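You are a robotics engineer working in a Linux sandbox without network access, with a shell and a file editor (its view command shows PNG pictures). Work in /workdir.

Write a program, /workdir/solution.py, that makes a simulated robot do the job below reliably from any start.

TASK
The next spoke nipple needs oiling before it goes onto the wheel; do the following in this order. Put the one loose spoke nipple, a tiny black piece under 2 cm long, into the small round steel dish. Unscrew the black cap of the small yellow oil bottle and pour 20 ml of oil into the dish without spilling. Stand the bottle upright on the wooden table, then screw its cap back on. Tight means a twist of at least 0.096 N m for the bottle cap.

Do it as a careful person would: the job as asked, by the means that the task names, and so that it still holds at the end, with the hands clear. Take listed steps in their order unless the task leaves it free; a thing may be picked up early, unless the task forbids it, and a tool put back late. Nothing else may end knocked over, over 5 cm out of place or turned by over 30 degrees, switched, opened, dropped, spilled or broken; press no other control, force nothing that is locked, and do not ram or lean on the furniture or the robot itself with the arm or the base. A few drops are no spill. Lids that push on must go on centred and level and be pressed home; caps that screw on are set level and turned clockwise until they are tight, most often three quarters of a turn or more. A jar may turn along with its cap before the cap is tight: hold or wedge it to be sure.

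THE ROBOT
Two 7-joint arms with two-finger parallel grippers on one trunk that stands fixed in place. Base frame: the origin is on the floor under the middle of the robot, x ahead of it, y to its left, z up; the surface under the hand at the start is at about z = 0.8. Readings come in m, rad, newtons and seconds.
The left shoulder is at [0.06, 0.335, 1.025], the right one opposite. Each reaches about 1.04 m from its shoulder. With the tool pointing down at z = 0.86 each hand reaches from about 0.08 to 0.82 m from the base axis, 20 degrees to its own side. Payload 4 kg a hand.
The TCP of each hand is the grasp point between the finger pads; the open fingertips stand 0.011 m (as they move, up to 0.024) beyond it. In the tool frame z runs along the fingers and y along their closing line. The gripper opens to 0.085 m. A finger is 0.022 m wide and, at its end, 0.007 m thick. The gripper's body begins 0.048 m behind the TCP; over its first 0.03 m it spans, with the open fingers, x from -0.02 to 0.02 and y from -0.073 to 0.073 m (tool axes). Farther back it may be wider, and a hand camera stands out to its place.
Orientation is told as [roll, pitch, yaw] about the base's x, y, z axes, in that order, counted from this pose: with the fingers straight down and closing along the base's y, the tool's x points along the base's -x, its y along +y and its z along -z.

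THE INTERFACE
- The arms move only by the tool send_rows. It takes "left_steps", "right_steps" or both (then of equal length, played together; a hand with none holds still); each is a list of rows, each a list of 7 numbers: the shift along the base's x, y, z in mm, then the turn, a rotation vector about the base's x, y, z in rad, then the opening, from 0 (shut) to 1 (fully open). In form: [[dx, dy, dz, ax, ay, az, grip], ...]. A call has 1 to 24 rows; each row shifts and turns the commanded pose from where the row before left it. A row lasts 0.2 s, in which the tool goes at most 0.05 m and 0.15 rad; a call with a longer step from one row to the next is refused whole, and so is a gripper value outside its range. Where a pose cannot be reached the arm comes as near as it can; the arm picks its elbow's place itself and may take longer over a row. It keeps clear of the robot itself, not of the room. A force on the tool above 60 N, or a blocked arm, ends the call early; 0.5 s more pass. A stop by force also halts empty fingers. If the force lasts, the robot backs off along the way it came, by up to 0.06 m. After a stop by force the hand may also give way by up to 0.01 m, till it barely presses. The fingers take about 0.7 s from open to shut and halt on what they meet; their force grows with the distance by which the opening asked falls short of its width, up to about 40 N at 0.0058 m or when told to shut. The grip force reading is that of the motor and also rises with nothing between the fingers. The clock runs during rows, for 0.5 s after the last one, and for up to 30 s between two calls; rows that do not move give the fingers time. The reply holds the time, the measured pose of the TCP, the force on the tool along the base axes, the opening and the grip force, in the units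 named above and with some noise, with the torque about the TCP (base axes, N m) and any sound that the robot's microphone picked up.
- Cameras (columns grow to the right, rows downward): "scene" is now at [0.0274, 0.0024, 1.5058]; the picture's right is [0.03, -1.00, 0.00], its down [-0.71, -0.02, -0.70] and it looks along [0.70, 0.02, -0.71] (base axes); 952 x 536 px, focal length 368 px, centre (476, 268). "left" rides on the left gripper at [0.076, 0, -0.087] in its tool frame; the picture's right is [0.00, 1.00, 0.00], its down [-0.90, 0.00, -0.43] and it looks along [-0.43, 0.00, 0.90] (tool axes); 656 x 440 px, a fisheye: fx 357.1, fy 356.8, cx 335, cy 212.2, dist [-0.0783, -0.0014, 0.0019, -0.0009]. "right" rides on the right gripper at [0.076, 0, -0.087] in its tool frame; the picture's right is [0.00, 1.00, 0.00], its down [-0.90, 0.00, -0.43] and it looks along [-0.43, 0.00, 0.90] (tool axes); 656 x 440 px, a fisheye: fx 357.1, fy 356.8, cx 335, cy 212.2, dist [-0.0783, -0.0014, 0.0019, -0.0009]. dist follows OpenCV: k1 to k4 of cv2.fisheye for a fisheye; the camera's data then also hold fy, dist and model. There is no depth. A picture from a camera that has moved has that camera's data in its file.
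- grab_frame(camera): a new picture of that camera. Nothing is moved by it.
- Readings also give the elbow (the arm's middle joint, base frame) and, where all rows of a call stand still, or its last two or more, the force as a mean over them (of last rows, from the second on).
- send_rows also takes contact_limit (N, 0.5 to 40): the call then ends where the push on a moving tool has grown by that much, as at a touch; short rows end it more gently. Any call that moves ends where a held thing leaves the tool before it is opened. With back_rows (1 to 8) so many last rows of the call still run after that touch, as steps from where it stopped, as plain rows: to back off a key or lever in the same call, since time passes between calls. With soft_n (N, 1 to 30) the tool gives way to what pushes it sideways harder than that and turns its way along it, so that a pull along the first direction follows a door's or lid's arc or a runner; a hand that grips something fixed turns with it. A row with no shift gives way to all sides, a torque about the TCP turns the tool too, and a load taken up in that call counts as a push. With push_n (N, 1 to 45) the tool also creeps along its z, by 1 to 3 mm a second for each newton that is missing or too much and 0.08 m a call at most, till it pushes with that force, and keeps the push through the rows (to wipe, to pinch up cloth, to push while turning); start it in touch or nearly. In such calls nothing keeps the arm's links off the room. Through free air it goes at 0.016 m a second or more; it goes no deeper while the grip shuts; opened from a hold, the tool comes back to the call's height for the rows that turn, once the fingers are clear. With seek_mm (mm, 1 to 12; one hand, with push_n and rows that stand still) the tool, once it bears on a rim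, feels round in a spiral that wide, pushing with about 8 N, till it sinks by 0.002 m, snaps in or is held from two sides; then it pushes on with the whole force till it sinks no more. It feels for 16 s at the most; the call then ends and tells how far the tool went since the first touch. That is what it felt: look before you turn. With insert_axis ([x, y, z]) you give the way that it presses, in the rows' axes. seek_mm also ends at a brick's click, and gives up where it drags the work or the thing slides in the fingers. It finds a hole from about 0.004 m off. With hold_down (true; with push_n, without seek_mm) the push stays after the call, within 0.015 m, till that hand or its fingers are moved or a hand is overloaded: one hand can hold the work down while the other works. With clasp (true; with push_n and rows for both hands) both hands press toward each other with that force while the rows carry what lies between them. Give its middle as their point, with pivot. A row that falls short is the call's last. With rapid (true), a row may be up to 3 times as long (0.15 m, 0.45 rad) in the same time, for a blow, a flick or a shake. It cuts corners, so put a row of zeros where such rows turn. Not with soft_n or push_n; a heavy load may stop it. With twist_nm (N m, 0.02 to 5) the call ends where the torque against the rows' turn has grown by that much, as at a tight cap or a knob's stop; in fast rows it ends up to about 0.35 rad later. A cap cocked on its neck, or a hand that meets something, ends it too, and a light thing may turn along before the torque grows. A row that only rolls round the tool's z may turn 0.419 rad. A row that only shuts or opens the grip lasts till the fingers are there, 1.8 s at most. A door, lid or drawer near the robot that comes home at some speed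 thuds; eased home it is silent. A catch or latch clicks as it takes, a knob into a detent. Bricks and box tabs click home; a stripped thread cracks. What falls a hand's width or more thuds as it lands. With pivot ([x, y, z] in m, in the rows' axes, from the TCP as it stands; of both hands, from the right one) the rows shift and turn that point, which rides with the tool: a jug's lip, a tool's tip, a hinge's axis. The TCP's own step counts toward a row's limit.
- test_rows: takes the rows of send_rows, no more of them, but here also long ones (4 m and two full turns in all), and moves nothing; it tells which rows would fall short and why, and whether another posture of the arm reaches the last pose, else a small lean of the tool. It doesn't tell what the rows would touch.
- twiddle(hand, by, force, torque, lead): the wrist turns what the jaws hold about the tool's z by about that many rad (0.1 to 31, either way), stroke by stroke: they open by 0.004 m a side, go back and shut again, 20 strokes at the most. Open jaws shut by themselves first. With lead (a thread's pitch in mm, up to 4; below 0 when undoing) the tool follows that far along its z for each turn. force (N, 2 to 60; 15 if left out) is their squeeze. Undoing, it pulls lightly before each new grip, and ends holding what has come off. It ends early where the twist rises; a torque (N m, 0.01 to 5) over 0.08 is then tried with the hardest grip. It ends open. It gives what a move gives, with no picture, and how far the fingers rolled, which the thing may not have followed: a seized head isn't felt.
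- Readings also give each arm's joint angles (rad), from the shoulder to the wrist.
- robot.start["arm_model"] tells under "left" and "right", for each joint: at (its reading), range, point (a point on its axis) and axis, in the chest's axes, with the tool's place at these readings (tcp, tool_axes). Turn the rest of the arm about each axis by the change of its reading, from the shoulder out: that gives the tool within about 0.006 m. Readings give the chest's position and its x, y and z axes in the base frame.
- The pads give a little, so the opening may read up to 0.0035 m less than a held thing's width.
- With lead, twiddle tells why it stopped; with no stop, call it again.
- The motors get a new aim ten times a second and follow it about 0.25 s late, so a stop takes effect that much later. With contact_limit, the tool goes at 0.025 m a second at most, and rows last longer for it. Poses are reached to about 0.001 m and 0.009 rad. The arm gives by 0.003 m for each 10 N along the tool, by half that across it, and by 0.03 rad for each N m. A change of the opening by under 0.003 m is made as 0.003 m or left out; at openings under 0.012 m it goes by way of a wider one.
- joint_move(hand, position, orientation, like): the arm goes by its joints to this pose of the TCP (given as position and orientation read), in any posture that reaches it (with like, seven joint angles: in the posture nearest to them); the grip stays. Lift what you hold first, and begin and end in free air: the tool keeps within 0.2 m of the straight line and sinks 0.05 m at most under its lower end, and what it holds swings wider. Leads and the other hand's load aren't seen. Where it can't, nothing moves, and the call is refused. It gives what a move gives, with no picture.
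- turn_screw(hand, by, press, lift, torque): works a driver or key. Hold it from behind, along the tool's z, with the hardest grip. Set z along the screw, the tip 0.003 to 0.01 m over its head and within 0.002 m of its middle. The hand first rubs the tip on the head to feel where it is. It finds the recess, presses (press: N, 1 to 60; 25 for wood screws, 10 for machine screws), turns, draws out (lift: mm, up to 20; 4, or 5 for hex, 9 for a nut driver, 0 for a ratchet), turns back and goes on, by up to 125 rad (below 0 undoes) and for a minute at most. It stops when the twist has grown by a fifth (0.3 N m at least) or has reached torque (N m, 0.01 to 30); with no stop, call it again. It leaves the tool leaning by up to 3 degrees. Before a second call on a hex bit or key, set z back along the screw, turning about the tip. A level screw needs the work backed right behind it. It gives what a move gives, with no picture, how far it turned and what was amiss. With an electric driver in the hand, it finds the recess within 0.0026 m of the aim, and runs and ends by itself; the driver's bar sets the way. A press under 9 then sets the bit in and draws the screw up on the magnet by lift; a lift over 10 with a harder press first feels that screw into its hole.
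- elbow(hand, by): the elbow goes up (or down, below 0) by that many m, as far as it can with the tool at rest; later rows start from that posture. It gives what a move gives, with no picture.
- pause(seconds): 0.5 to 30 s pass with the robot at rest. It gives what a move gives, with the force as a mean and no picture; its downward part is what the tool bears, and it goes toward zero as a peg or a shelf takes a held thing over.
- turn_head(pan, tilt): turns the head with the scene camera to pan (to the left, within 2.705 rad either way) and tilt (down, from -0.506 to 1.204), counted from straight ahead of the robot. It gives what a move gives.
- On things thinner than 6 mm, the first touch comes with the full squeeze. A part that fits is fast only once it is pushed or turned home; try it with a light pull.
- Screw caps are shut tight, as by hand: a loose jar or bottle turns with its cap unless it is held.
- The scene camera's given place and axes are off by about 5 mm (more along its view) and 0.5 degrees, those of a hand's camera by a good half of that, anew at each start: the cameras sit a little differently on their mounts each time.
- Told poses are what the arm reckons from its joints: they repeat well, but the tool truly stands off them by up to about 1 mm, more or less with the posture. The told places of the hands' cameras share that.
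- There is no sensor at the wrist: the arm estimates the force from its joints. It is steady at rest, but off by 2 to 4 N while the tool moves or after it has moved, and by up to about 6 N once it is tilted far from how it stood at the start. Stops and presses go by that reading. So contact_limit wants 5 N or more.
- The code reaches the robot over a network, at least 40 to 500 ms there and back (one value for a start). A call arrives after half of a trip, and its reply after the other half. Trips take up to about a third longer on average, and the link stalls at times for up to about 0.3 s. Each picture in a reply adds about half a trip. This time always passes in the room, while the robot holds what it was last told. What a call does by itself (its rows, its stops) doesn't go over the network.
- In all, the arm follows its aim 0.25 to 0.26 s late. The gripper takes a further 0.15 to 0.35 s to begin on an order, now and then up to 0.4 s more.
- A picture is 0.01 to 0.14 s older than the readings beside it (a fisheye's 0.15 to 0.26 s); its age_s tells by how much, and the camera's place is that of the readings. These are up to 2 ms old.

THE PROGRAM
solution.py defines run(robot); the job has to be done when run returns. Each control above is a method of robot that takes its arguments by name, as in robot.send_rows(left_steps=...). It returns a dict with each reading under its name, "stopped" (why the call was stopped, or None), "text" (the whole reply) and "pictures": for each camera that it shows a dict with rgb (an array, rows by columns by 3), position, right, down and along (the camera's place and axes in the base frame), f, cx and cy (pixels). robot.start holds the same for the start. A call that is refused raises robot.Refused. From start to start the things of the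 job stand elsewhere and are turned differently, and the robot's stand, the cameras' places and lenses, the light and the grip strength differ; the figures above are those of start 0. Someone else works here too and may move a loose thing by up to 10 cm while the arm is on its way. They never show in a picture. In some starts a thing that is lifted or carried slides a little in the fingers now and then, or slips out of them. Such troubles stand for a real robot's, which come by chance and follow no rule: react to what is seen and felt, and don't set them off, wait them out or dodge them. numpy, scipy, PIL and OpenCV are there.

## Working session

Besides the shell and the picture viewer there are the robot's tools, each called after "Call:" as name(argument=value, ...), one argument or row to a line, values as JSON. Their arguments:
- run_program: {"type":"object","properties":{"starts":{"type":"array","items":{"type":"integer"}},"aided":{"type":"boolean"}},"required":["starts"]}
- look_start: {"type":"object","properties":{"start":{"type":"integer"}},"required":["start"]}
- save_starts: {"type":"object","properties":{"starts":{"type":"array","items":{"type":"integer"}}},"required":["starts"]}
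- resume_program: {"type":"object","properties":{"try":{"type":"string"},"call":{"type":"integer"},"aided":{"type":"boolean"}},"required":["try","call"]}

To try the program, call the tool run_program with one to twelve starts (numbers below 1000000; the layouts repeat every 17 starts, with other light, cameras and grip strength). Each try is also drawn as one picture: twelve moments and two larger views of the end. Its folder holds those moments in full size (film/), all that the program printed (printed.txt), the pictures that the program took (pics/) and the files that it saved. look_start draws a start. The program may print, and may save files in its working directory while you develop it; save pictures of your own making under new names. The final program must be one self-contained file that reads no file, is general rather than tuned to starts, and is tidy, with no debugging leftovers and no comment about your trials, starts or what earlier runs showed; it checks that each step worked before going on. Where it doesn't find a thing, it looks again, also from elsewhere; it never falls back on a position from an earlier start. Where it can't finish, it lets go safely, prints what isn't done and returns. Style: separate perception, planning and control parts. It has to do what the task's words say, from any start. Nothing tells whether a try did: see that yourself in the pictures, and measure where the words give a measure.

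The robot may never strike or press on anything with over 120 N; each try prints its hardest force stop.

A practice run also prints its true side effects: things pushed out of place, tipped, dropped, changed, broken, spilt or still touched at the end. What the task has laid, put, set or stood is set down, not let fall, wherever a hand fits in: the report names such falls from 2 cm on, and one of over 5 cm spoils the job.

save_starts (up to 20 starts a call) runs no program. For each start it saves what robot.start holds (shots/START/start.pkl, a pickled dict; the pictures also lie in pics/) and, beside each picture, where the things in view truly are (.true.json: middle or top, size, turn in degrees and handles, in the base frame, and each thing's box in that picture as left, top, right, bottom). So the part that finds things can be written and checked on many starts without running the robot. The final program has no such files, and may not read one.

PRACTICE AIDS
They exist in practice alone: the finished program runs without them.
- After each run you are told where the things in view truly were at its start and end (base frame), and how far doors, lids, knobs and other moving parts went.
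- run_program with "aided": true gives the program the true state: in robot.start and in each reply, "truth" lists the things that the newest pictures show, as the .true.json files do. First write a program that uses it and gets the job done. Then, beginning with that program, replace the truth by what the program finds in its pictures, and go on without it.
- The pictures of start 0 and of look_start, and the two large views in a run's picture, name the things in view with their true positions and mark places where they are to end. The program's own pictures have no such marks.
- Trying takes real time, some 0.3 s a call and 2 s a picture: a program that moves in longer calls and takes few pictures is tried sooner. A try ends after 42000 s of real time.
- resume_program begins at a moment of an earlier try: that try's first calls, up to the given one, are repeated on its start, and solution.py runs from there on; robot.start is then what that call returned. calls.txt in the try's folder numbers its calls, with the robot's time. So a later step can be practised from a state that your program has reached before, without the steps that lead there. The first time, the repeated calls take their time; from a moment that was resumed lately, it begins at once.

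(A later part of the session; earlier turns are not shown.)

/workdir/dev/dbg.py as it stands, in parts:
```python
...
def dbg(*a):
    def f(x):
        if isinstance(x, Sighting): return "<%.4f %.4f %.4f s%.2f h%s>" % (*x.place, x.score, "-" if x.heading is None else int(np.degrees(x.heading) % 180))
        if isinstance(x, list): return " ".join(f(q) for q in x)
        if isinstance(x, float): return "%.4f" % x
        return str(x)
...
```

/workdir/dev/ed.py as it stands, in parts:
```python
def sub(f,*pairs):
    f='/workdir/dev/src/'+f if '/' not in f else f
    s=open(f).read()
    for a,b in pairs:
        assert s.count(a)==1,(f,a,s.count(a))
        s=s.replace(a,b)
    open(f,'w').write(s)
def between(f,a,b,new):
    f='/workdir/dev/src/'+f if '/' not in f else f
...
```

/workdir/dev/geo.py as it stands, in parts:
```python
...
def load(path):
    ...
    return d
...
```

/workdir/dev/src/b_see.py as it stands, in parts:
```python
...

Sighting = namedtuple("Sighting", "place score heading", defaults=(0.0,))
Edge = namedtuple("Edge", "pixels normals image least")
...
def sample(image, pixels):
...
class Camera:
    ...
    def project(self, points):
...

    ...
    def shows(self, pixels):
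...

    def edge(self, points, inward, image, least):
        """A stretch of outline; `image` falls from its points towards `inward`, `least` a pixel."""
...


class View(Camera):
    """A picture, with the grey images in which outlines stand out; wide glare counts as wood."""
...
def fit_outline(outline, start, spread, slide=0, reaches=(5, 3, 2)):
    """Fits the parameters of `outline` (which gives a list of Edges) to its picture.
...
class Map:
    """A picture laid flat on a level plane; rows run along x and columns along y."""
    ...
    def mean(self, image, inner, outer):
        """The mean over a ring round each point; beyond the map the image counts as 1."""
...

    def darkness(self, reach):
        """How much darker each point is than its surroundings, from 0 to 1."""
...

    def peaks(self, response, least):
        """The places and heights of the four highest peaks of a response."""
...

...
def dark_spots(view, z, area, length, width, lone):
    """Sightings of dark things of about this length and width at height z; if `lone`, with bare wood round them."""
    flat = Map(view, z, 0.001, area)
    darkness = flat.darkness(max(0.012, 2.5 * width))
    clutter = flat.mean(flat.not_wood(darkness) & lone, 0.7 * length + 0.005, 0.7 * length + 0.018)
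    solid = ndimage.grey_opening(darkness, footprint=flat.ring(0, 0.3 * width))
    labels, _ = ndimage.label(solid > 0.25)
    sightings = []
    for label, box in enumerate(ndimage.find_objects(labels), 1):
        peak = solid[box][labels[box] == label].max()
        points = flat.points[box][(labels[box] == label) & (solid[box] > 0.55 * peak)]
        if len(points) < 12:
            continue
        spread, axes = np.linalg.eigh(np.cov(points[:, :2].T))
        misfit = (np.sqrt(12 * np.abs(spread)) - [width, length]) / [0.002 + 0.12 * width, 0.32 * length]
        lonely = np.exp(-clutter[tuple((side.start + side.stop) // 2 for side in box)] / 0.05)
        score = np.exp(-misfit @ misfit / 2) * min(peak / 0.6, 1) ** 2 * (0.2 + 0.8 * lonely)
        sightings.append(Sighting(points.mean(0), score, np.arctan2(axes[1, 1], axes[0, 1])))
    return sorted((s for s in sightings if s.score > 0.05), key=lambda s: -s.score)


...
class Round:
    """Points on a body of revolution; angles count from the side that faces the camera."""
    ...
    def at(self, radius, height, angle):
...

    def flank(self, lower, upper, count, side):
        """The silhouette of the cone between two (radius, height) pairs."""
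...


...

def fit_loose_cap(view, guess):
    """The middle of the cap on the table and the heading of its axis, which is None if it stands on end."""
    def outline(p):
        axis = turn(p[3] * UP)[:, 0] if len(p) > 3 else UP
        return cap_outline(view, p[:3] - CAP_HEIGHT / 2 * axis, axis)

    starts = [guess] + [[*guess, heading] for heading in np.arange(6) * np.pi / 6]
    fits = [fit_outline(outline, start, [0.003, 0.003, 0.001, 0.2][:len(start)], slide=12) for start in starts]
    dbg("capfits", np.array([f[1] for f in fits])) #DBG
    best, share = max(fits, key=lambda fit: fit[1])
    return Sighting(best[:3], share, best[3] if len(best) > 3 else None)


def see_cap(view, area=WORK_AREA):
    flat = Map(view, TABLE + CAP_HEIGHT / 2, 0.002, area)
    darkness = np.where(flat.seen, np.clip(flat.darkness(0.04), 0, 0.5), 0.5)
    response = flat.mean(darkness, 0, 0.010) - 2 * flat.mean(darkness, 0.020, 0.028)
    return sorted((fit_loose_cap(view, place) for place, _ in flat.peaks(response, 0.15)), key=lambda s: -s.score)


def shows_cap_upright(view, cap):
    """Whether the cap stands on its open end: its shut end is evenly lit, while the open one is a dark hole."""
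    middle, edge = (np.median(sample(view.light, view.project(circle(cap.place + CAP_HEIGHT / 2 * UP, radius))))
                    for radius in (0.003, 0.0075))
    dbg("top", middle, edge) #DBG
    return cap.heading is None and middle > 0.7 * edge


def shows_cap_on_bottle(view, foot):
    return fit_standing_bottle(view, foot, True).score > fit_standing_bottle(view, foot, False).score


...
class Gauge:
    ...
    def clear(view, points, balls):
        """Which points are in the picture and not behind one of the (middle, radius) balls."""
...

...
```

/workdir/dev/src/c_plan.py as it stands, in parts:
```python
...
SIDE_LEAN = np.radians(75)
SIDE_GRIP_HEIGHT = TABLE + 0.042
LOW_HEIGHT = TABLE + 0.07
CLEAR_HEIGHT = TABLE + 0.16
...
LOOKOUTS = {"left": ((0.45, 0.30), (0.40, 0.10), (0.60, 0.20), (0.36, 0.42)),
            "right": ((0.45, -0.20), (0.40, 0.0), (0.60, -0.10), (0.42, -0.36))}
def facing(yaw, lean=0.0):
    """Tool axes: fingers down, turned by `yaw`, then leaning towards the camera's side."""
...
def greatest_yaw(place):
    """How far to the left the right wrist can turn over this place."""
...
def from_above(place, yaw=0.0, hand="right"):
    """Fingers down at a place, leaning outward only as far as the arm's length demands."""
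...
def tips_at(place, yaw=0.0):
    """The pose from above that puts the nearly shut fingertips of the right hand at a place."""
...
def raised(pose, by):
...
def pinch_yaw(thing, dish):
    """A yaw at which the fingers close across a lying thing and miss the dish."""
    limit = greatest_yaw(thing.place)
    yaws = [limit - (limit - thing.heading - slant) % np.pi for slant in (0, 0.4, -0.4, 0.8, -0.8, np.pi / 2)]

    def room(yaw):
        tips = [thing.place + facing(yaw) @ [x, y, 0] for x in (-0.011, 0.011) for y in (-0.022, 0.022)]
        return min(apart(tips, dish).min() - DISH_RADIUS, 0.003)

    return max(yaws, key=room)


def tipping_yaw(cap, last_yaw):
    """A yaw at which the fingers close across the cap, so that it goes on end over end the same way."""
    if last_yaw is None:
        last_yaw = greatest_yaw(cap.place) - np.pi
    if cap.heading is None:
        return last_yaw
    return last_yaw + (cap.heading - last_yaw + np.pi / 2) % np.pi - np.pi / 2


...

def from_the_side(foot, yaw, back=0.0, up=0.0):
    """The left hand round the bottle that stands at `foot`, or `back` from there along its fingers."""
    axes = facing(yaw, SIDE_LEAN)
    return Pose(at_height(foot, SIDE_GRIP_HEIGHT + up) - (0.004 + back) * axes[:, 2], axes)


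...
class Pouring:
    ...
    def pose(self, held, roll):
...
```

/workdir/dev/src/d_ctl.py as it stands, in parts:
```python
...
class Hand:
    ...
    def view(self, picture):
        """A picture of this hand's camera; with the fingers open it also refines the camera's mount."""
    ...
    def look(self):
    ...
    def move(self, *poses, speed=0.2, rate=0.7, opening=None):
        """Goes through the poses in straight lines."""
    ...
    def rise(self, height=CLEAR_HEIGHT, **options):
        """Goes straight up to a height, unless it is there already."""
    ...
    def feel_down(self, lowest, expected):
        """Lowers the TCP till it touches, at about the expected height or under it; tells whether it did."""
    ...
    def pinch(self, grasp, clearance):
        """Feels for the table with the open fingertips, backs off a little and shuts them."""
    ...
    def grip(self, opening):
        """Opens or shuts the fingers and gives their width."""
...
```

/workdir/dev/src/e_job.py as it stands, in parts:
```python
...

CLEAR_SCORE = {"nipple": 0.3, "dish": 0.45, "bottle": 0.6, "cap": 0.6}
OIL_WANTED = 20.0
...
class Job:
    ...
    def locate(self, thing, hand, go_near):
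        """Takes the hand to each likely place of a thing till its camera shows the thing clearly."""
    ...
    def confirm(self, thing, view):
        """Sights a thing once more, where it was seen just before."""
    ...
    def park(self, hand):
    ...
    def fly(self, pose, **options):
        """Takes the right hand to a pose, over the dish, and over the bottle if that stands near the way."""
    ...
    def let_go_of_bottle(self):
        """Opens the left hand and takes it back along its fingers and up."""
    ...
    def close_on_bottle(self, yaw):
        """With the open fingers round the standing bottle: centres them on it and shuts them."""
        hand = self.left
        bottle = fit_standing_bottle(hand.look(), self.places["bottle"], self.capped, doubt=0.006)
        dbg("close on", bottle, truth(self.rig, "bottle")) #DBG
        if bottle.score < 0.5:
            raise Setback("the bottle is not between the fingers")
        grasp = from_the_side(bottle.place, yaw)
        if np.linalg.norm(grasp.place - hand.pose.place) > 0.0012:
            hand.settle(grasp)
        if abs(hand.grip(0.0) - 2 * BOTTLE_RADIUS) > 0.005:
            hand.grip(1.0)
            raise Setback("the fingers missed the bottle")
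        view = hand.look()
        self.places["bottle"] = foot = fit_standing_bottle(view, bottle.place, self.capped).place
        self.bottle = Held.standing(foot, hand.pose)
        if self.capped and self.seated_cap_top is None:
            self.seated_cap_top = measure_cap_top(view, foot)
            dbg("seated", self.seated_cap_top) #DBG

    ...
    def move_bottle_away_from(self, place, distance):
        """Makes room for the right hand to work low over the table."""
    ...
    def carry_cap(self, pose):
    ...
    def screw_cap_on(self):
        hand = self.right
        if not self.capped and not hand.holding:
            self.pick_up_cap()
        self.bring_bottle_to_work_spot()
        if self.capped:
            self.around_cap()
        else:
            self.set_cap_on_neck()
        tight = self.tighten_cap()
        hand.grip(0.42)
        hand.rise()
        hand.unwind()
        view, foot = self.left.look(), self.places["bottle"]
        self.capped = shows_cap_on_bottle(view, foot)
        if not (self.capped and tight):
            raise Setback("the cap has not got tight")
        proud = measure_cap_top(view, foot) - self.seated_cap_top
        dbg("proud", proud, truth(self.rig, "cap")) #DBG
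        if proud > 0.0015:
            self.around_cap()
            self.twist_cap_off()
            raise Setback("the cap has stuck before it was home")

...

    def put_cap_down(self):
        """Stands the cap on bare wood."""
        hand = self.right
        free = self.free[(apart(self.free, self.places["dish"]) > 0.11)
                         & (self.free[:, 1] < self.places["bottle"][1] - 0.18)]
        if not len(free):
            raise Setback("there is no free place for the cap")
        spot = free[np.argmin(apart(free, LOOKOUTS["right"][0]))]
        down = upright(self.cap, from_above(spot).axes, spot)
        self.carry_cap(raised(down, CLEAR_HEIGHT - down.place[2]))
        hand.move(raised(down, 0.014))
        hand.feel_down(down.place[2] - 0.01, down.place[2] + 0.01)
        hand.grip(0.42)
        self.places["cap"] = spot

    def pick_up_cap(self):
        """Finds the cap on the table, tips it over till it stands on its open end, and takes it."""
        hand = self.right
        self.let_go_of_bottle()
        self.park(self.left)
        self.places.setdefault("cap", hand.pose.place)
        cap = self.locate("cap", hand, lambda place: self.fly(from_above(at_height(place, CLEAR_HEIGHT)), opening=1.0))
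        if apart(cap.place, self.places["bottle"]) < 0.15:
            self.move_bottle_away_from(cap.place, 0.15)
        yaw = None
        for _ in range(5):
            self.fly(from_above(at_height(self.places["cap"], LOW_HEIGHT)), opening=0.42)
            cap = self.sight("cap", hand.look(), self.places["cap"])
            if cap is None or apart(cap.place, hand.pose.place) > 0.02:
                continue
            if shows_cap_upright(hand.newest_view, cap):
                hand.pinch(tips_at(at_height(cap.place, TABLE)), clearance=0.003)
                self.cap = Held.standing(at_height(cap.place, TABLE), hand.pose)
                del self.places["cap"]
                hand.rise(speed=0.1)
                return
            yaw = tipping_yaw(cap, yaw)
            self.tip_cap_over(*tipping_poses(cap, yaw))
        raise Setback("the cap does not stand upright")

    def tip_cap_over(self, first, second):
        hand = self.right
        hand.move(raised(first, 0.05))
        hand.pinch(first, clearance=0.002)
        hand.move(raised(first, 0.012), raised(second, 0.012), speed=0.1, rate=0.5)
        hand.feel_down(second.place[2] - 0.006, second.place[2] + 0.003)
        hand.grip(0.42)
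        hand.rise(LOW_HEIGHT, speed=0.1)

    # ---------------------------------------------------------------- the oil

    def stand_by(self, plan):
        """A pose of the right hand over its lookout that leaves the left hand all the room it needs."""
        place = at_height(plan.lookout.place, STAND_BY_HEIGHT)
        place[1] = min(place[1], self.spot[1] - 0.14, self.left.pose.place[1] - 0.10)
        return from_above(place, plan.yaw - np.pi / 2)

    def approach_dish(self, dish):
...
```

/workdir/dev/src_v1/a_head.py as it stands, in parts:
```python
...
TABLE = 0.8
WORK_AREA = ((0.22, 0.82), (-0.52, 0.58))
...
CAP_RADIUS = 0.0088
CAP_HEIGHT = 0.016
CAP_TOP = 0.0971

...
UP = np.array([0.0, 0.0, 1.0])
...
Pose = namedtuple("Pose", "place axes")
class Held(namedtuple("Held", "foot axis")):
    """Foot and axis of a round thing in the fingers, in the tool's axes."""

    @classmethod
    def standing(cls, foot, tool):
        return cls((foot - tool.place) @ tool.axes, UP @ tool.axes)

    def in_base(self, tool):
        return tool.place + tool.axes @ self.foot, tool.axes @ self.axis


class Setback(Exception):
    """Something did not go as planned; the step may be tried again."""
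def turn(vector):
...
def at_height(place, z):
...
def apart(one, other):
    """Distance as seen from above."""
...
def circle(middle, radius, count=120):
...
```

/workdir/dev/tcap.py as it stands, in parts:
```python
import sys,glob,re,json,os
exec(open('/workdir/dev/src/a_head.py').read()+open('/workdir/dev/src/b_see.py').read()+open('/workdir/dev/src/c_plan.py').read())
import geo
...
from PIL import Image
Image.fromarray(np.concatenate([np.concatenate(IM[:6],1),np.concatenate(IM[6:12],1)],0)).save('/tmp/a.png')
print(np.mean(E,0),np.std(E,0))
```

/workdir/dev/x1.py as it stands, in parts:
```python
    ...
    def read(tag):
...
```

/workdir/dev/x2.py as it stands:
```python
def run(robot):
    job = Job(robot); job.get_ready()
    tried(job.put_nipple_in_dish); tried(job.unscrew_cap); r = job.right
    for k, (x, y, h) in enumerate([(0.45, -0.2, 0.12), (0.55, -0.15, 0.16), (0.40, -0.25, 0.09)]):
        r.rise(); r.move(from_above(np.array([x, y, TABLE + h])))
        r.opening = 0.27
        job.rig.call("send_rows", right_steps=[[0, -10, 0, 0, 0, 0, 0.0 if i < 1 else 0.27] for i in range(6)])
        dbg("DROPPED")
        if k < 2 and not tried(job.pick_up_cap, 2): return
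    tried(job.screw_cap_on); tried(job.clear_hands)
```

```bash
cd /workdir/dev; cat > tc3.py <<'E'
import sys,glob,re
exec(open('src/a_head.py').read()+open('src/b_see.py').read())
import geo,time
np.set_printoptions(precision=3,suppress=True,linewidth=200)
L=[]
dbg=lambda *a:L.append(a)
def T(f):
    n=int(re.search(r'pics/(\d+)',f).group(1))
    if '021_start40' in f:
        for lim,t in [(82,None),(90,(0.45,-0.223,'U')),(140,(0.584,-0.03,'L')),(150,(0.582,-0.026,'D')),(170,(0.582,-0.015,'L')),(185,(0.58,-0.011,'U')),(999,(0.376,-0.337,'D'))]:
            if n<lim: return t
    if '021_start47' in f:
        for lim,t in [(70,None),(80,(0.45,-0.221,'U')),(100,(0.549,-0.181,'U')),(110,(0.4,-0.266,'U'))]:
            if n<lim: return t
    if '020_start40' in f and n>78: return (0.456,-0.354,'U')
    if '020_start47' in f and n>75: return (0.453,-0.221,'U')
if len(sys.argv)>1: exec(open(sys.argv[1]).read())
for f in sorted(glob.glob('../runs/021*/pics/*_right.png')+glob.glob('../runs/02[01]*/pics/*_scene.png')):
    t=T(f)
    if not t: continue
    v=View(geo.load(f)); 
    S=see_cap(v)
    good=[s for s in S if apart(s.place,np.array(t[:2]))<0.012]; bad=[s for s in S if apart(s.place,np.array(t[:2]))>=0.012]
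    vis=v.shows(v.project(np.array([*t[:2],0.808])))
    out=''
    if good:
        g=good[0]; L.clear(); u=shows_cap_upright(v,g); out='s%.2f err %.1f h%s up=%s %s'%(g.score,1000*apart(g.place,np.array(t[:2])),None if g.heading is None else int(np.degrees(g.heading)%180),u,np.array(L[-1][1:]) if L else '')
    print(f[8:19],f[-13:-4],t[2],'vis' if vis else '---','d%.2f'%np.linalg.norm(v.place-[*t[:2],0.808]),'false %.2f'%(bad[0].score if bad else 0),out)
E
python3 tc3.py > /tmp/c0.txt &
cat > /tmp/alt1.py <<'E'
def cap_outline(view, foot, axis):
    cap, arc = Round(view, foot, axis), np.linspace(-1.1, 1.1, 18)
    lines = [cap.at(CAP_RADIUS - 0.0003, 0, arc + np.pi * (cap.height < 0)),
             cap.at(CAP_RADIUS - 0.0003, CAP_HEIGHT, arc + np.pi * (cap.height > CAP_HEIGHT))]
    lines += [cap.flank((CAP_RADIUS, 0.002), (CAP_RADIUS, CAP_HEIGHT - 0.002), 12, side) for side in (-1, 1)]
    return [view.edge(line, cap.at(0, CAP_HEIGHT / 2, 0), view.warm, 0.15) for line in lines]
E
python3 tc3.py /tmp/alt1.py > /tmp/c1.txt; wait; paste -d'|' <(cut -c1-85 /tmp/c0.txt | awk '{printf "%-88s\n",$0}') <(cut -c35-90 /tmp/c1.txt)
```

```text
020_start40 084_scene U vis d0.89 false 1.00                                            |false 0.60 s0.53 err 11.7 h34 up=False [7.509 7.987]
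020_start47 082_scene U vis d0.84 false 0.93 s1.00 err 4.8 hNone up=True [9.412 9.388   |false 0.52 s0.70 err 4.2 h81 up=False [9.381 9.744]
021_start40 083_right U vis d0.25 false 0.65 s1.00 err 2.3 hNone up=True [10.07   9.8   |false 0.45 s0.52 err 1.8 hNone up=True [10.173 11.328]
021_start40 086_right U vis d0.17 false 0.43 s1.00 err 2.2 hNone up=True [9.595 9.335   |false 0.23 s0.43 err 3.4 h5 up=False [9.564 9.115]
021_start40 100_right L vis d0.32 false 0.72 s0.98 err 2.8 h89 up=False [ 9.977 10.24   |false 0.58 s0.55 err 1.3 hNone up=True [ 9.764 11.769]
021_start40 102_right L vis d0.32 false 0.70 s0.98 err 2.7 h89 up=False [9.58  9.838]   |false 0.62 s0.55 err 1.2 hNone up=True [ 9.307 11.299]
021_start40 103_scene L vis d0.89 false 0.80 s1.00 err 9.0 h81 up=False [ 9.694 10.58   |false 0.47 s0.50 err 4.0 h87 up=False [8.919 9.856]
021_start40 105_right L vis d0.25 false 0.53 s0.93 err 2.0 h88 up=False [8.986 9.031]   |false 0.45 s0.63 err 2.2 h83 up=False [9.033 8.965]
021_start40 134_right L vis d0.17 false 0.42 s0.78 err 1.7 h87 up=False [8.154 8.533]   |false 0.38 s0.62 err 2.5 h87 up=False [8.05  8.091]
021_start40 149_right D vis d0.17 false 0.53 s0.68 err 1.7 hNone up=False [1.484 8.84   |false 0.38 s0.32 err 2.4 h170 up=False [1.101 8.313]
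021_start40 164_right L vis d0.17 false 0.53 s0.75 err 1.7 h87 up=False [9.27  8.507]   |false 0.37 s0.52 err 2.1 h83 up=False [9.051 9.339]
021_start40 179_right U vis d0.17 false 0.48 s0.70 err 2.0 hNone up=True [9.83  9.072   |false 0.28 s0.48 err 1.2 h155 up=False [9.925 9.358]
021_start40 190_right D vis d0.25 false 0.72                                            |false 0.35 
021_start40 192_right D vis d0.25 false 0.73                                            |false 0.35 
021_start40 193_scene D vis d0.85 false 0.93                                            |false 0.65 
021_start40 195_right D vis d0.25 false 0.50 s0.60 err 1.6 hNone up=False [5.881 9.16   |false 0.28 s0.47 err 1.1 h54 up=False [3.085 9.833]
021_start40 197_right D vis d0.39 false 0.50                                            |false 0.50 
021_start40 199_right D vis d0.37 false 0.60 s0.58 err 2.4 h31 up=False [5.506 7.881]   |false 0.65 s0.70 err 1.7 h168 up=False [5.039 8.079]
021_start40 200_scene D vis d0.85 false 0.98                                            |false 0.70 
021_start40 202_right D vis d0.25 false 0.73 s0.58 err 2.3 hNone up=False [5.505 9.04   |false 0.23 s0.53 err 2.8 hNone up=False [5.622 8.829]
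021_start40 204_right D --- d0.40 false 0.32                                            |false 0.62 
021_start40 206_right D vis d0.48 false 0.62 s1.00 err 4.4 h94 up=False [3.727 8.067]   |false 0.38 s0.65 err 5.8 h25 up=False [4.291 7.837]
021_start40 207_scene D vis d0.85 false 0.98                                            |false 0.60 
021_start40 209_right D vis d0.25 false 0.67 s0.50 err 2.9 h83 up=False [6.694 7.726]   |false 0.30 s0.67 err 1.7 hNone up=True [6.644 8.996]
021_start40 211_right D vis d0.17 false 0.47 s0.78 err 1.8 hNone up=False [1.528 9.62   |false 0.53 s0.55 err 2.5 h14 up=False [1.164 9.211]
021_start40 218_right D vis d0.25 false 0.57 s0.68 err 2.1 hNone up=False [5.877 8.65   |false 0.27 s0.53 err 2.4 hNone up=True [5.92 8.41]
021_start40 220_right D vis d0.17 false 0.45 s0.40 err 3.7 h114 up=False [1.262 7.315   |false 0.53 s0.55 err 2.2 hNone up=False [1.116 9.416]
021_start40 222_right D vis d0.17 false 0.45 s0.43 err 3.8 h112 up=False [1.268 7.183   |false 0.52 s0.47 err 2.3 hNone up=False [1.592 9.205]
021_start40 224_right D vis d0.17 false 0.40 s0.40 err 3.7 h120 up=False [0.908 7.741   |false 0.52 s0.48 err 2.8 h165 up=False [0.981 8.916]
021_start40 226_right D vis d0.17 false 0.42 s0.77 err 1.7 hNone up=False [1.596 9.80   |false 0.53 s0.55 err 2.1 hNone up=False [1.683 9.578]
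021_start40 228_right D vis d0.17 false 0.47 s0.70 err 1.8 hNone up=False [1.59  9.75   |false 0.50 s0.58 err 2.5 hNone up=False [1.382 9.291]
021_start40 235_right D vis d0.25 false 0.73 s0.63 err 2.0 hNone up=False [5.961 8.65   |false 0.28 s0.48 err 2.3 hNone up=True [5.958 7.992]
021_start40 237_right D vis d0.17 false 0.40 s0.37 err 4.7 hNone up=False [1.018 5.57   |false 0.53 s0.43 err 2.6 hNone up=False [0.959 9.164]
021_start40 239_right D vis d0.17 false 0.43 s0.78 err 1.8 hNone up=False [0.93  9.07   |false 0.53 s0.48 err 2.1 h164 up=False [0.862 8.49 ]
021_start40 246_right D vis d0.25 false 0.72 s0.47 err 1.8 hNone up=False [5.708 8.63   |false 0.28 s0.55 err 2.5 hNone up=False [5.764 8.391]
021_start40 248_right D vis d0.25 false 0.53 s0.50 err 1.7 hNone up=False [6.048 9.15   |false 0.28 s0.58 err 2.2 hNone up=False [6.075 9.09 ]
021_start40 249_scene D vis d0.85 false 0.98                                            |false 0.60 
021_start40 251_right D vis d0.25 false 0.75 s0.52 err 2.0 hNone up=False [6.099 9.39   |false 0.23 s0.55 err 0.7 h128 up=False [5.06 9.54]
021_start40 253_right D vis d0.24 false 0.60                                            |false 0.55 
021_start40 255_right D vis d0.17 false 0.47 s0.80 err 1.7 hNone up=False [1.282 9.39   |false 0.53 s0.55 err 2.2 hNone up=False [1.246 9.302]
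021_start40 262_right D vis d0.25 false 0.50 s0.65 err 1.7 hNone up=False [5.912 8.84   |false 0.28 s0.60 err 2.1 hNone up=False [5.983 8.605]
021_start40 264_right D vis d0.17 false 0.42 s0.80 err 2.1 hNone up=False [1.61  9.73   |false 0.53 s0.57 err 2.6 hNone up=False [1.704 9.642]
021_start40 266_right D vis d0.17 false 0.48 s0.80 err 1.7 hNone up=False [1.354 9.71   |false 0.53 s0.50 err 2.3 hNone up=False [1.209 9.474]
021_start47 075_right U vis d0.25 false 0.45                                            |false 0.40 
021_start47 078_right U vis d0.17 false 0.45 s1.00 err 4.4 hNone up=True [10.525 10.0   |false 0.20 s0.30 err 4.9 hNone up=True [10.462  9.687]
021_start47 092_right U vis d0.25 false 0.58 s1.00 err 4.2 hNone up=True [10.937 10.7   |false 0.47 s0.57 err 4.5 hNone up=True [11.087 11.621]
021_start47 094_right U vis d0.17 false 0.47 s0.85 err 3.7 hNone up=True [11.25  11.0   |false 0.32 s0.30 err 4.1 hNone up=True [11.191 10.289]
021_start47 105_right U vis d0.25 false 0.45 s1.00 err 5.2 hNone up=True [10.706 10.2   |false 0.23 s0.45 err 4.4 hNone up=True [10.8   12.807]
021_start47 108_right U vis d0.17 false 0.43 s1.00 err 4.3 hNone up=True [10.811 10.6   |false 0.22 s0.30 err 4.9 hNone up=True [10.791 10.055]
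```

```bash
cd /workdir/dev; cat ed.py; cat > /tmp/e.py <<'E'
from ed import *
sub('src/a_head.py',("CAP_HEIGHT = 0.016\n","CAP_BORE = 0.0068\nCAP_HEIGHT = 0.016\n"))
sub('src/b_see.py',('Sighting = namedtuple("Sighting", "place score heading", defaults=(0.0,))','Sighting = namedtuple("Sighting", "place score axis", defaults=(UP,))'),
("np.arctan2(axes[1, 1], axes[0, 1])))","at_height(axes[:, 1], 0)))"))
between('src/b_see.py','def fit_loose_cap','def shows_cap_on_bottle','''def fit_loose_cap(view, guess):
    """The middle and axis of the cap on the table: upright, lying, or upside down with its bore as a dark hole."""
    def fit(start):
        def outline(p):
            axis = turn(p[3] * UP) @ start
            foot = p[:3] - CAP_HEIGHT / 2 * axis
            edges = cap_outline(view, foot, axis)
            if axis[2] < -0.5:
                edges[0] = view.edge(circle(foot, CAP_BORE, 30), foot, view.light, 0.5)
            return edges

        best, share = fit_outline(outline, [*guess, 0], [0.003, 0.003, 0.001, 0.2], slide=12)
        return Sighting(best[:3], share, turn(best[3] * UP) @ start)

    dbg("capfits", np.array([fit(s).score for s in [UP, -UP, *circle(np.zeros(3), 1, 12)[:6]]])) #DBG
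    return max(map(fit, [UP, -UP, *circle(np.zeros(3), 1, 12)[:6]]), key=lambda s: s.score)


def see_cap(view, area=WORK_AREA):
    """Sightings of a dark, colourless thing of the cap's shape with wood round it."""
    flat = Map(view, TABLE + CAP_HEIGHT / 2, 0.002, area)
    colourless = (flat.warmth < 0.45 * flat.wood) | ~flat.seen
    dark = colourless & (flat.darkness(0.04) > 0.15)
    response = flat.mean(dark, 0, 0.009) - flat.mean(colourless, 0.020, 0.028)
    fits = [(fit_loose_cap(view, place), height) for place, height in flat.peaks(response, 0.4)]
    dbg("heights", [round(h,2) for _, h in fits]) #DBG
    return sorted((fit._replace(score=fit.score * min(height / 0.8, 1)) for fit, height in fits), key=lambda s: -s.score)


''')
sub('dbg.py',('"-" if x.heading is None else int(np.degrees(x.heading) % 180)','("U" if x.axis[2] > 0.5 else "D") if abs(x.axis[2]) > 0.5 else int(np.degrees(np.arctan2(x.axis[1], x.axis[0])) % 180)'))
E
PYTHONPATH=. python3 /tmp/e.py
python3 - <<'E'
s=open('/workdir/dev/tc3.py').read()
a=s.index("    if good:"); b=s.index("    print(f[8:19]")
s=s[:a]+'''    if good:
        g=good[0]; L.clear(); fit_loose_cap(v,g.place); out='s%.2f err %.1f %s %s'%(g.score,1000*apart(g.place,np.array(t[:2])),"U" if g.axis[2]>.5 else "D" if g.axis[2]<-.5 else "L%d"%(np.degrees(np.arctan2(g.axis[1],g.axis[0]))%180),np.round(L[-1][1],2))
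'''+s[b:]
open('/workdir/dev/tc3.py','w').write(s)
E
time python3 tc3.py
```

```text
def sub(f,*pairs):
    f='/workdir/dev/src/'+f if '/' not in f else f
    s=open(f).read()
    for a,b in pairs:
        assert s.count(a)==1,(f,a,s.count(a))
        s=s.replace(a,b)
    open(f,'w').write(s)
def between(f,a,b,new):
    f='/workdir/dev/src/'+f if '/' not in f else f
    s=open(f).read(); assert s.count(a)==1,(a,s.count(a)); i=s.index(a); j=s.index(b,i+1) if b else len(s)
    open(f,'w').write(s[:i]+new+s[j:])
020_start40 084_scene U vis d0.89 false 0.62 
020_start47 082_scene U vis d0.84 false 0.55 s1.00 err 4.6 U [1.   0.81 0.98 0.87 0.85 0.82 0.98 1.  ]
021_start40 083_right U vis d0.25 false 0.39 s1.00 err 2.2 U [1.   0.58 0.58 0.62 0.62 0.5  0.48 0.5 ]
021_start40 086_right U vis d0.17 false 0.53 s1.00 err 2.1 U [1.   0.58 0.6  0.57 0.4  0.35 0.42 0.6 ]
021_start40 100_right L vis d0.32 false 0.38 s0.90 err 2.3 L89 [0.57 0.5  0.4  0.48 0.97 0.95 0.72 0.5 ]
021_start40 102_right L vis d0.32 false 0.38 s0.90 err 2.3 L89 [0.52 0.5  0.4  0.47 0.95 0.92 0.65 0.48]
021_start40 103_scene L vis d0.89 false 0.65 
021_start40 105_right L vis d0.25 false 0.53 s0.93 err 2.0 L88 [0.5  0.32 0.47 0.45 0.95 0.88 0.88 0.42]
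021_start40 134_right L vis d0.17 false 0.42 s0.78 err 1.6 L87 [0.32 0.29 0.4  0.27 0.6  0.78 0.28 0.17]
021_start40 149_right D vis d0.17 false 0.53 s0.68 err 1.5 U [0.68 0.67 0.33 0.38 0.42 0.43 0.48 0.35]
021_start40 164_right L vis d0.17 false 0.53 s0.78 err 1.5 L86 [0.53 0.39 0.38 0.18 0.35 0.77 0.27 0.28]
021_start40 179_right U vis d0.17 false 0.41 s0.68 err 1.9 U [0.68 0.38 0.62 0.45 0.48 0.5  0.35 0.62]
021_start40 190_right D vis d0.25 false 0.40 s0.56 err 1.6 D [0.35 0.56 0.32 0.32 0.4  0.37 0.3  0.27]
021_start40 192_right D vis d0.25 false 0.39 s0.56 err 1.6 D [0.37 0.58 0.28 0.33 0.4  0.37 0.28 0.23]
021_start40 193_scene D vis d0.85 false 0.91 
021_start40 195_right D vis d0.25 false 0.38 s0.68 err 1.5 D [0.6  0.68 0.3  0.33 0.42 0.42 0.37 0.35]
021_start40 197_right D vis d0.39 false 0.39 s0.80 err 4.9 L88 [0.67 0.97 0.68 0.72 0.9  0.92 0.65 0.67]
021_start40 199_right D vis d0.37 false 0.45 s0.85 err 1.7 D [0.53 0.85 0.6  0.6  0.6  0.43 0.55 0.53]
021_start40 200_scene D vis d0.85 false 0.82 
021_start40 202_right D vis d0.25 false 0.40 s0.72 err 2.1 D [0.58 0.72 0.32 0.37 0.42 0.43 0.33 0.35]
021_start40 204_right D --- d0.40 false 0.26 
021_start40 206_right D vis d0.48 false 0.48 s0.97 err 2.8 D [0.67 0.97 0.78 0.72 0.47 0.68 0.72 0.73]
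021_start40 207_scene D vis d0.85 false 0.62 
021_start40 209_right D vis d0.25 false 0.41 s0.74 err 1.4 D [0.65 0.74 0.35 0.38 0.43 0.48 0.42 0.32]
021_start40 211_right D vis d0.17 false 0.42 s0.78 err 1.7 U [0.78 0.64 0.35 0.35 0.28 0.42 0.42 0.37]
021_start40 218_right D vis d0.25 false 0.39 s0.76 err 2.0 D [0.67 0.76 0.4  0.37 0.48 0.52 0.38 0.38]
021_start40 220_right D vis d0.17 false 0.53 s0.78 err 1.7 U [0.77 0.57 0.32 0.33 0.3  0.4  0.38 0.35]
021_start40 222_right D vis d0.17 false 0.53 s0.58 err 1.9 D [0.35 0.58 0.32 0.32 0.22 0.35 0.33 0.33]
021_start40 224_right D vis d0.17 false 0.53 s0.65 err 1.8 D [0.35 0.64 0.32 0.38 0.38 0.38 0.43 0.35]
021_start40 226_right D vis d0.17 false 0.53 s0.78 err 1.5 U [0.77 0.54 0.35 0.35 0.27 0.38 0.42 0.37]
021_start40 228_right D vis d0.17 false 0.53 s0.67 err 1.7 U [0.67 0.49 0.3  0.33 0.3  0.35 0.37 0.4 ]
021_start40 235_right D vis d0.25 false 0.39 s0.75 err 1.9 D [0.63 0.74 0.37 0.37 0.53 0.5  0.42 0.38]
021_start40 237_right D vis d0.17 false 0.53 s0.56 err 1.8 D [0.35 0.56 0.3  0.33 0.37 0.32 0.43 0.35]
021_start40 239_right D vis d0.17 false 0.53 s0.78 err 1.7 U [0.77 0.57 0.33 0.45 0.3  0.38 0.47 0.37]
021_start40 246_right D vis d0.25 false 0.40 s0.62 err 1.7 D [0.47 0.62 0.33 0.35 0.42 0.4  0.4  0.37]
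021_start40 248_right D vis d0.25 false 0.39 s0.61 err 1.5 D [0.5  0.61 0.32 0.33 0.45 0.37 0.4  0.33]
021_start40 249_scene D vis d0.85 false 0.93 
021_start40 251_right D vis d0.25 false 0.39 s0.61 err 1.9 D [0.52 0.61 0.3  0.33 0.42 0.43 0.38 0.37]
021_start40 253_right D vis d0.24 false 0.59 s0.62 err 1.2 D [0.62 0.74 0.33 0.42 0.38 0.3  0.28 0.25]
021_start40 255_right D vis d0.17 false 0.53 s0.82 err 1.6 U [0.8  0.67 0.3  0.35 0.35 0.32 0.43 0.37]
021_start40 262_right D vis d0.25 false 0.41 s0.81 err 1.6 D [0.65 0.81 0.4  0.38 0.4  0.52 0.43 0.38]
021_start40 264_right D vis d0.17 false 0.53 s0.80 err 2.0 U [0.38 0.58 0.32 0.35 0.27 0.3  0.43 0.33]
021_start40 266_right D vis d0.17 false 0.53 s0.80 err 1.5 U [0.8  0.62 0.32 0.4  0.25 0.42 0.4  0.38]
021_start47 075_right U vis d0.25 false 0.38 s1.00 err 4.9 U [1.   0.58 0.62 0.6  0.63 0.48 0.47 0.53]
021_start47 078_right U vis d0.17 false 0.47 s1.00 err 4.3 U [1.   0.58 0.58 0.57 0.38 0.33 0.43 0.53]
021_start47 092_right U vis d0.25 false 0.41 s1.00 err 4.2 U [1.   0.58 0.62 0.63 0.63 0.45 0.53 0.53]
021_start47 094_right U vis d0.17 false 0.45 s0.85 err 3.6 U [0.85 0.58 0.48 0.43 0.37 0.33 0.42 0.43]
021_start47 105_right U vis d0.25 false 0.38 s1.00 err 5.0 U [1.   0.58 0.53 0.58 0.58 0.48 0.55 0.48]
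021_start47 108_right U vis d0.17 false 0.52 s1.00 err 4.2 U [1.   0.58 0.58 0.48 0.4  0.38 0.4  0.52]Traceback (most recent call last):
  File "/tmp/e.py", line 35, in <module>
    sub('dbg.py',('"-" if x.heading is None else int(np.degrees(x.heading) % 180)','("U" if x.axis[2] > 0.5 else "D") if abs(x.axis[2]) > 0.5 else int(np.degrees(np.arctan2(x.axis[1], x.axis[0])) % 180)'))
    ~~~^^^^^^^^^^^^^^^^^^^^^^^^^^^^^^^^^^^^^^^^^^^^^^^^^^^^^^^^^^^^^^^^^^^^^^^^^^^^^^^^^^^^^^^^^^^^^^^^^^^^^^^^^^^^^^^^^^^^^^^^^^^^^^^^^^^^^^^^^^^^^^^^^^^^^^^^^^^^^^^^^^^^^^^^^^^^^^^^^^^^^^^^^^^^^^^^^^^^^^
  File "/workdir/dev/ed.py", line 3, in sub
    s=open(f).read()
      ~~~~^^^
FileNotFoundError: [Errno 2] No such file or directory: '/workdir/dev/src/dbg.py'

real	0m59.073s
user	0m59.076s
sys	0m0.240s
```

```bash
cd /workdir/dev; python3 - <<'E'
from ed import *
sub('./dbg.py',('"-" if x.heading is None else int(np.degrees(x.heading) % 180)','("U" if x.axis[2] > 0.5 else "D") if abs(x.axis[2]) > 0.5 else int(np.degrees(np.arctan2(x.axis[1], x.axis[0])) % 180)'))
E
cat > /tmp/t.py <<'E'
import sys,glob,re
exec(open('src/a_head.py').read()+open('src/b_see.py').read())
import geo
from PIL import Image, ImageDraw
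dbg=lambda *a:0
np.set_printoptions(precision=2,suppress=True,linewidth=200)
tiles=[]
for n,t in [(149,(0.582,-0.026)),(211,(0.376,-0.337)),(220,(0.376,-0.337)),(237,(0.376,-0.337)),(195,(0.376,-0.337)),(246,(0.376,-0.337))]:
    v=View(geo.load('../runs/021_start40/pics/%03d_right.png'%n)); g=np.array([*t,0.808]); row=[]
    for CAP_BORE in (0.0056,0.006,0.0064,0.0068,0.0072,0.0076):
        def outline(p):
            foot=p[:3]+0.008*UP; e=cap_outline(v,foot,-UP); e[0]=v.edge(circle(foot,CAP_BORE,30),foot,v.light,0.5); return e
        b,s=fit_outline(outline,g,[0.003,0.003,0.001],slide=12); row.append(s)
        if CAP_BORE==0.0068: E=outline(b)
    print(n,np.array(row))
    c=v.project(g).astype(int); im=Image.fromarray((255*(v.rgb/255)**0.7).astype(np.uint8)).crop((c[0]-35,c[1]-35,c[0]+35,c[1]+35)).resize((420,420),Image.BICUBIC); d=ImageDraw.Draw(im)
    for e in E:
        for p in (e.pixels-c+35+0.5)*6: d.ellipse([p[0]-1,p[1]-1,p[0]+1,p[1]+1],fill='red')
    tiles.append(np.array(im))
Image.fromarray(np.vstack([np.hstack(tiles[:3]),np.hstack(tiles[3:])])).save('/tmp/a.png')
E
PYTHONPATH=. python3 /tmp/t.py
```

```text
Traceback (most recent call last):
  File "/tmp/t.py", line 2, in <module>
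    exec(open('src/a_head.py').read()+open('src/b_see.py').read())
    ~~~~^^^^^^^^^^^^^^^^^^^^^^^^^^^^^^^^^^^^^^^^^^^^^^^^^^^^^^^^^^
  File "<string>", line 8, in <module>
ModuleNotFoundError: No module named 'cv2'
```

View /tmp/a.png

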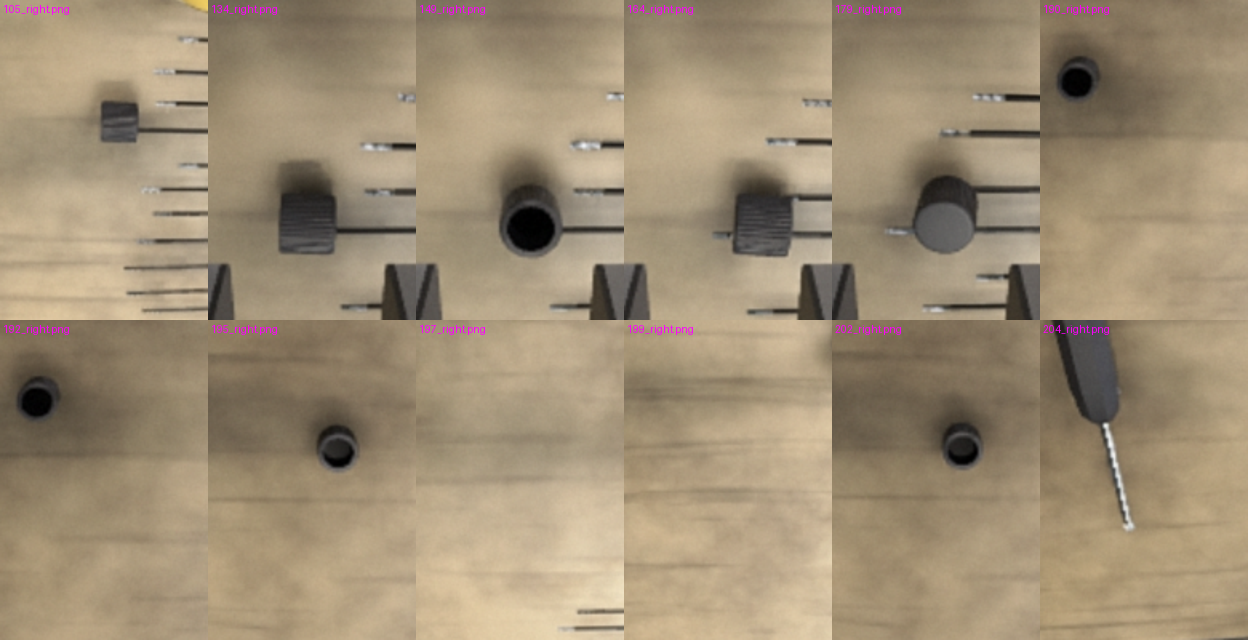

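```bash
cd /workdir/dev; cp /tmp/t.py t_.py; python3 t_.py
```

```text
149 [0.69 0.62 0.72 0.67 0.75 0.81]
211 [0.69 0.94 0.9  0.65 0.53 0.53]
220 [0.69 0.94 0.94 0.58 0.53 0.53]
237 [0.64 0.86 0.85 0.56 0.44 0.44]
195 [0.71 0.9  0.9  0.68 0.57 0.5 ]
246 [0.57 0.78 0.78 0.62 0.51 0.38]
```

View /tmp/a.png

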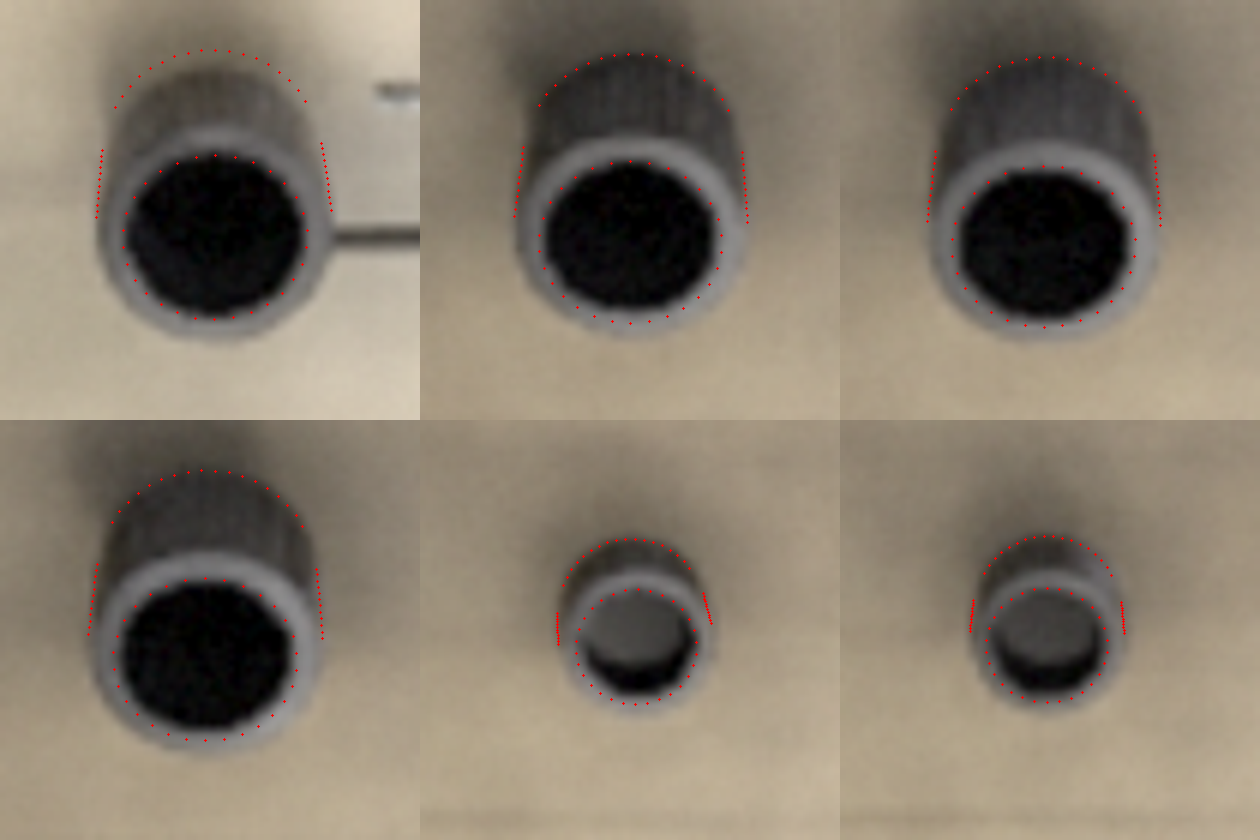

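```bash
cd /workdir/dev; cat > t_.py <<'E'
from ed import *
sub('a_head.py',("CAP_BORE = 0.0068","CAP_BORE = 0.0062"))
sub('b_see.py',('''    return max(map(fit, [UP, -UP, *circle(np.zeros(3), 1, 12)[:6]]), key=lambda s: s.score)
''','''    cap = max(map(fit, [UP, -UP, *circle(np.zeros(3), 1, 12)[:6]]), key=lambda s: s.score)
    if abs(cap.axis[2]) < 0.5:
        return cap
    bore, rim = (sample(view.light, view.project(circle(cap.place + CAP_HEIGHT / 2 * UP, radius)))
                 for radius in (0.004, 0.0075))
    return cap._replace(axis=UP if np.percentile(bore, 15) > 0.65 * np.median(rim) else -UP)
'''))
between('c_plan.py','def tipping_yaw','def from_the_side','''def setting_down(cap, spot):
    """The pose that sets the held cap on a spot: level if it is upright in the hand, else so that it tips over."""
    axes = facing(-np.pi / 2, 0.0 if cap.axis[2] < -0.7 else TIPPING_LEAN)
    return Pose(spot + CAP_RADIUS * UP - axes @ (cap.foot + CAP_HEIGHT / 2 * cap.axis), axes)


''')
sub('c_plan.py',("SIDE_GRIP_HEIGHT = ","TIPPING_LEAN = np.radians(65)\nSIDE_GRIP_HEIGHT = "),
("""    limit = greatest_yaw(thing.place)
    yaws = [limit - (limit - thing.heading - slant)""","""    limit, heading = greatest_yaw(thing.place), np.arctan2(thing.axis[1], thing.axis[0])
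    yaws = [limit - (limit - heading - slant)"""))
sub('a_head.py',('''    @classmethod
    def standing(cls, foot, tool):
        return cls((foot - tool.place) @ tool.axes, UP @ tool.axes)
''','''    @classmethod
    def from_base(cls, tool, foot, axis=UP):
        return cls((foot - tool.place) @ tool.axes, axis @ tool.axes)
'''))
sub('e_job.py',("Held.standing(foot, hand.pose)","Held.from_base(hand.pose, foot)"),('"cap": 0.6}','"cap": 0.55}'))
between('e_job.py','    def put_cap_down','    # ---------------------------------------------------------------- the oil','''    def put_cap_down(self):
        """Sets the cap down on bare wood; one that is not upright gets a quarter turn."""
        hand = self.right
        free = self.free[(apart(self.free, self.places["dish"]) > 0.11)
                         & (self.free[:, 1] < self.places["bottle"][1] - 0.15)]
        if not len(free):
            raise Setback("there is no free place for the cap")
        spot = roomiest(free, self.free, LOOKOUTS["right"][0])
        down = setting_down(self.cap, spot)
        self.carry_cap(raised(down, CLEAR_HEIGHT - down.place[2]))
        hand.move(raised(down, 0.014))
        hand.feel_down(down.place[2] - 0.01, down.place[2] + 0.01)
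        hand.grip(0.42)
        self.places["cap"] = spot
        hand.rise(LOW_HEIGHT, speed=0.1)

    def pick_up_cap(self):
        """Finds the cap on the table and takes it from above, whichever way up it is."""
        hand = self.right
        self.places.setdefault("cap", hand.pose.place)
        cap = self.locate("cap", hand, lambda place: self.fly(from_above(at_height(place, CLEAR_HEIGHT)), opening=1.0))
        if apart(cap.place, self.places["bottle"]) < 0.10:
            self.move_bottle_away_from(cap.place, 0.10)
        self.fly(from_above(at_height(cap.place, LOW_HEIGHT)), opening=0.42)
        cap = self.confirm("cap", hand.look())
        grasp = tips_at(at_height(cap.place, TABLE), pinch_yaw(cap, self.places["dish"]))
        if cap.axis[2] < 0.5:
            grasp = Pose(grasp.place + 0.005 * grasp.axes[:, 0], grasp.axes)
        hand.move(raised(grasp, 0.03))
        hand.pinch(grasp, clearance=0.003)
        self.cap = Held.from_base(hand.pose, cap.place - CAP_HEIGHT / 2 * cap.axis, cap.axis)
        hand.rise(LOW_HEIGHT, speed=0.1)

    def fetch_cap(self):
        """Takes the cap from the table, tipping it over till it stands on its open end."""
        self.let_go_of_bottle()
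        self.park(self.left)
        for _ in range(4):
            self.pick_up_cap()
            if self.cap.axis[2] < -0.998:
                del self.places["cap"]
                return
            self.put_cap_down()
        raise Setback("the cap does not stand upright")

''')
sub('e_job.py',("""        if not self.capped and not hand.holding:
            self.pick_up_cap()""","""        if not self.capped and not hand.holding:
            self.fetch_cap()"""),
("spot = roomiest(free, self.free, LOOKOUTS[\"right\"][0])","spot = free[np.argmin(apart(free, LOOKOUTS[\"right\"][0]))]"))
E
python3 t_.py; sed -i 's/job.pick_up_cap/job.fetch_cap/' x2.py; python3 tc3.py | cut -c1-75 | awk 'NR%1==0' | grep -v scene | awk '{print $2,$3,$7,$8,$10,$11}' | paste - - -; python3 build.py dev x2.py
```

```text
083_right U 0.39 s1.00 2.2 U	086_right U 0.53 s1.00 2.1 U	100_right L 0.38 s0.90 2.3 L89
102_right L 0.38 s0.90 2.3 L89	105_right L 0.53 s0.93 2.0 L88	134_right L 0.42 s0.78 1.6 L87
149_right D 0.53 s0.68 1.5 D	164_right L 0.53 s0.78 1.5 L86	179_right U 0.41 s0.68 1.9 U
190_right D 0.40 s0.83 1.6 D	192_right D 0.39 s0.83 1.6 D	195_right D 0.38 s0.92 1.9 D
197_right D 0.39 s0.80 4.9 L88	199_right D 0.45 s0.86 1.6 D	202_right D 0.40 s0.92 2.5 D
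204_right D 0.26   	206_right D 0.48 s0.97 3.0 D	209_right D 0.41 s0.93 1.7 D
211_right D 0.42 s0.96 1.8 D	218_right D 0.39 s0.93 2.2 D	220_right D 0.53 s0.94 1.7 D
222_right D 0.53 s0.93 1.9 D	224_right D 0.53 s0.93 1.9 D	226_right D 0.53 s0.94 1.5 D
228_right D 0.53 s0.86 1.7 D	235_right D 0.39 s0.93 2.2 D	237_right D 0.53 s0.86 1.8 D
239_right D 0.53 s0.93 1.7 D	246_right D 0.40 s0.78 2.0 D	248_right D 0.39 s0.81 2.0 D
251_right D 0.39 s0.83 2.3 D	253_right D 0.59 s0.62 1.1 D	255_right D 0.53 s0.97 1.6 D
262_right D 0.41 s0.97 1.9 D	264_right D 0.53 s0.93 2.0 D	266_right D 0.53 s0.97 1.6 D
075_right U 0.38 s1.00 4.9 U	078_right U 0.47 s1.00 4.3 U	092_right U 0.41 s1.00 4.2 U
094_right U 0.45 s0.85 3.6 U	105_right U 0.38 s1.00 5.0 U	108_right U 0.52 s1.00 4.2 U
1596 lines
```

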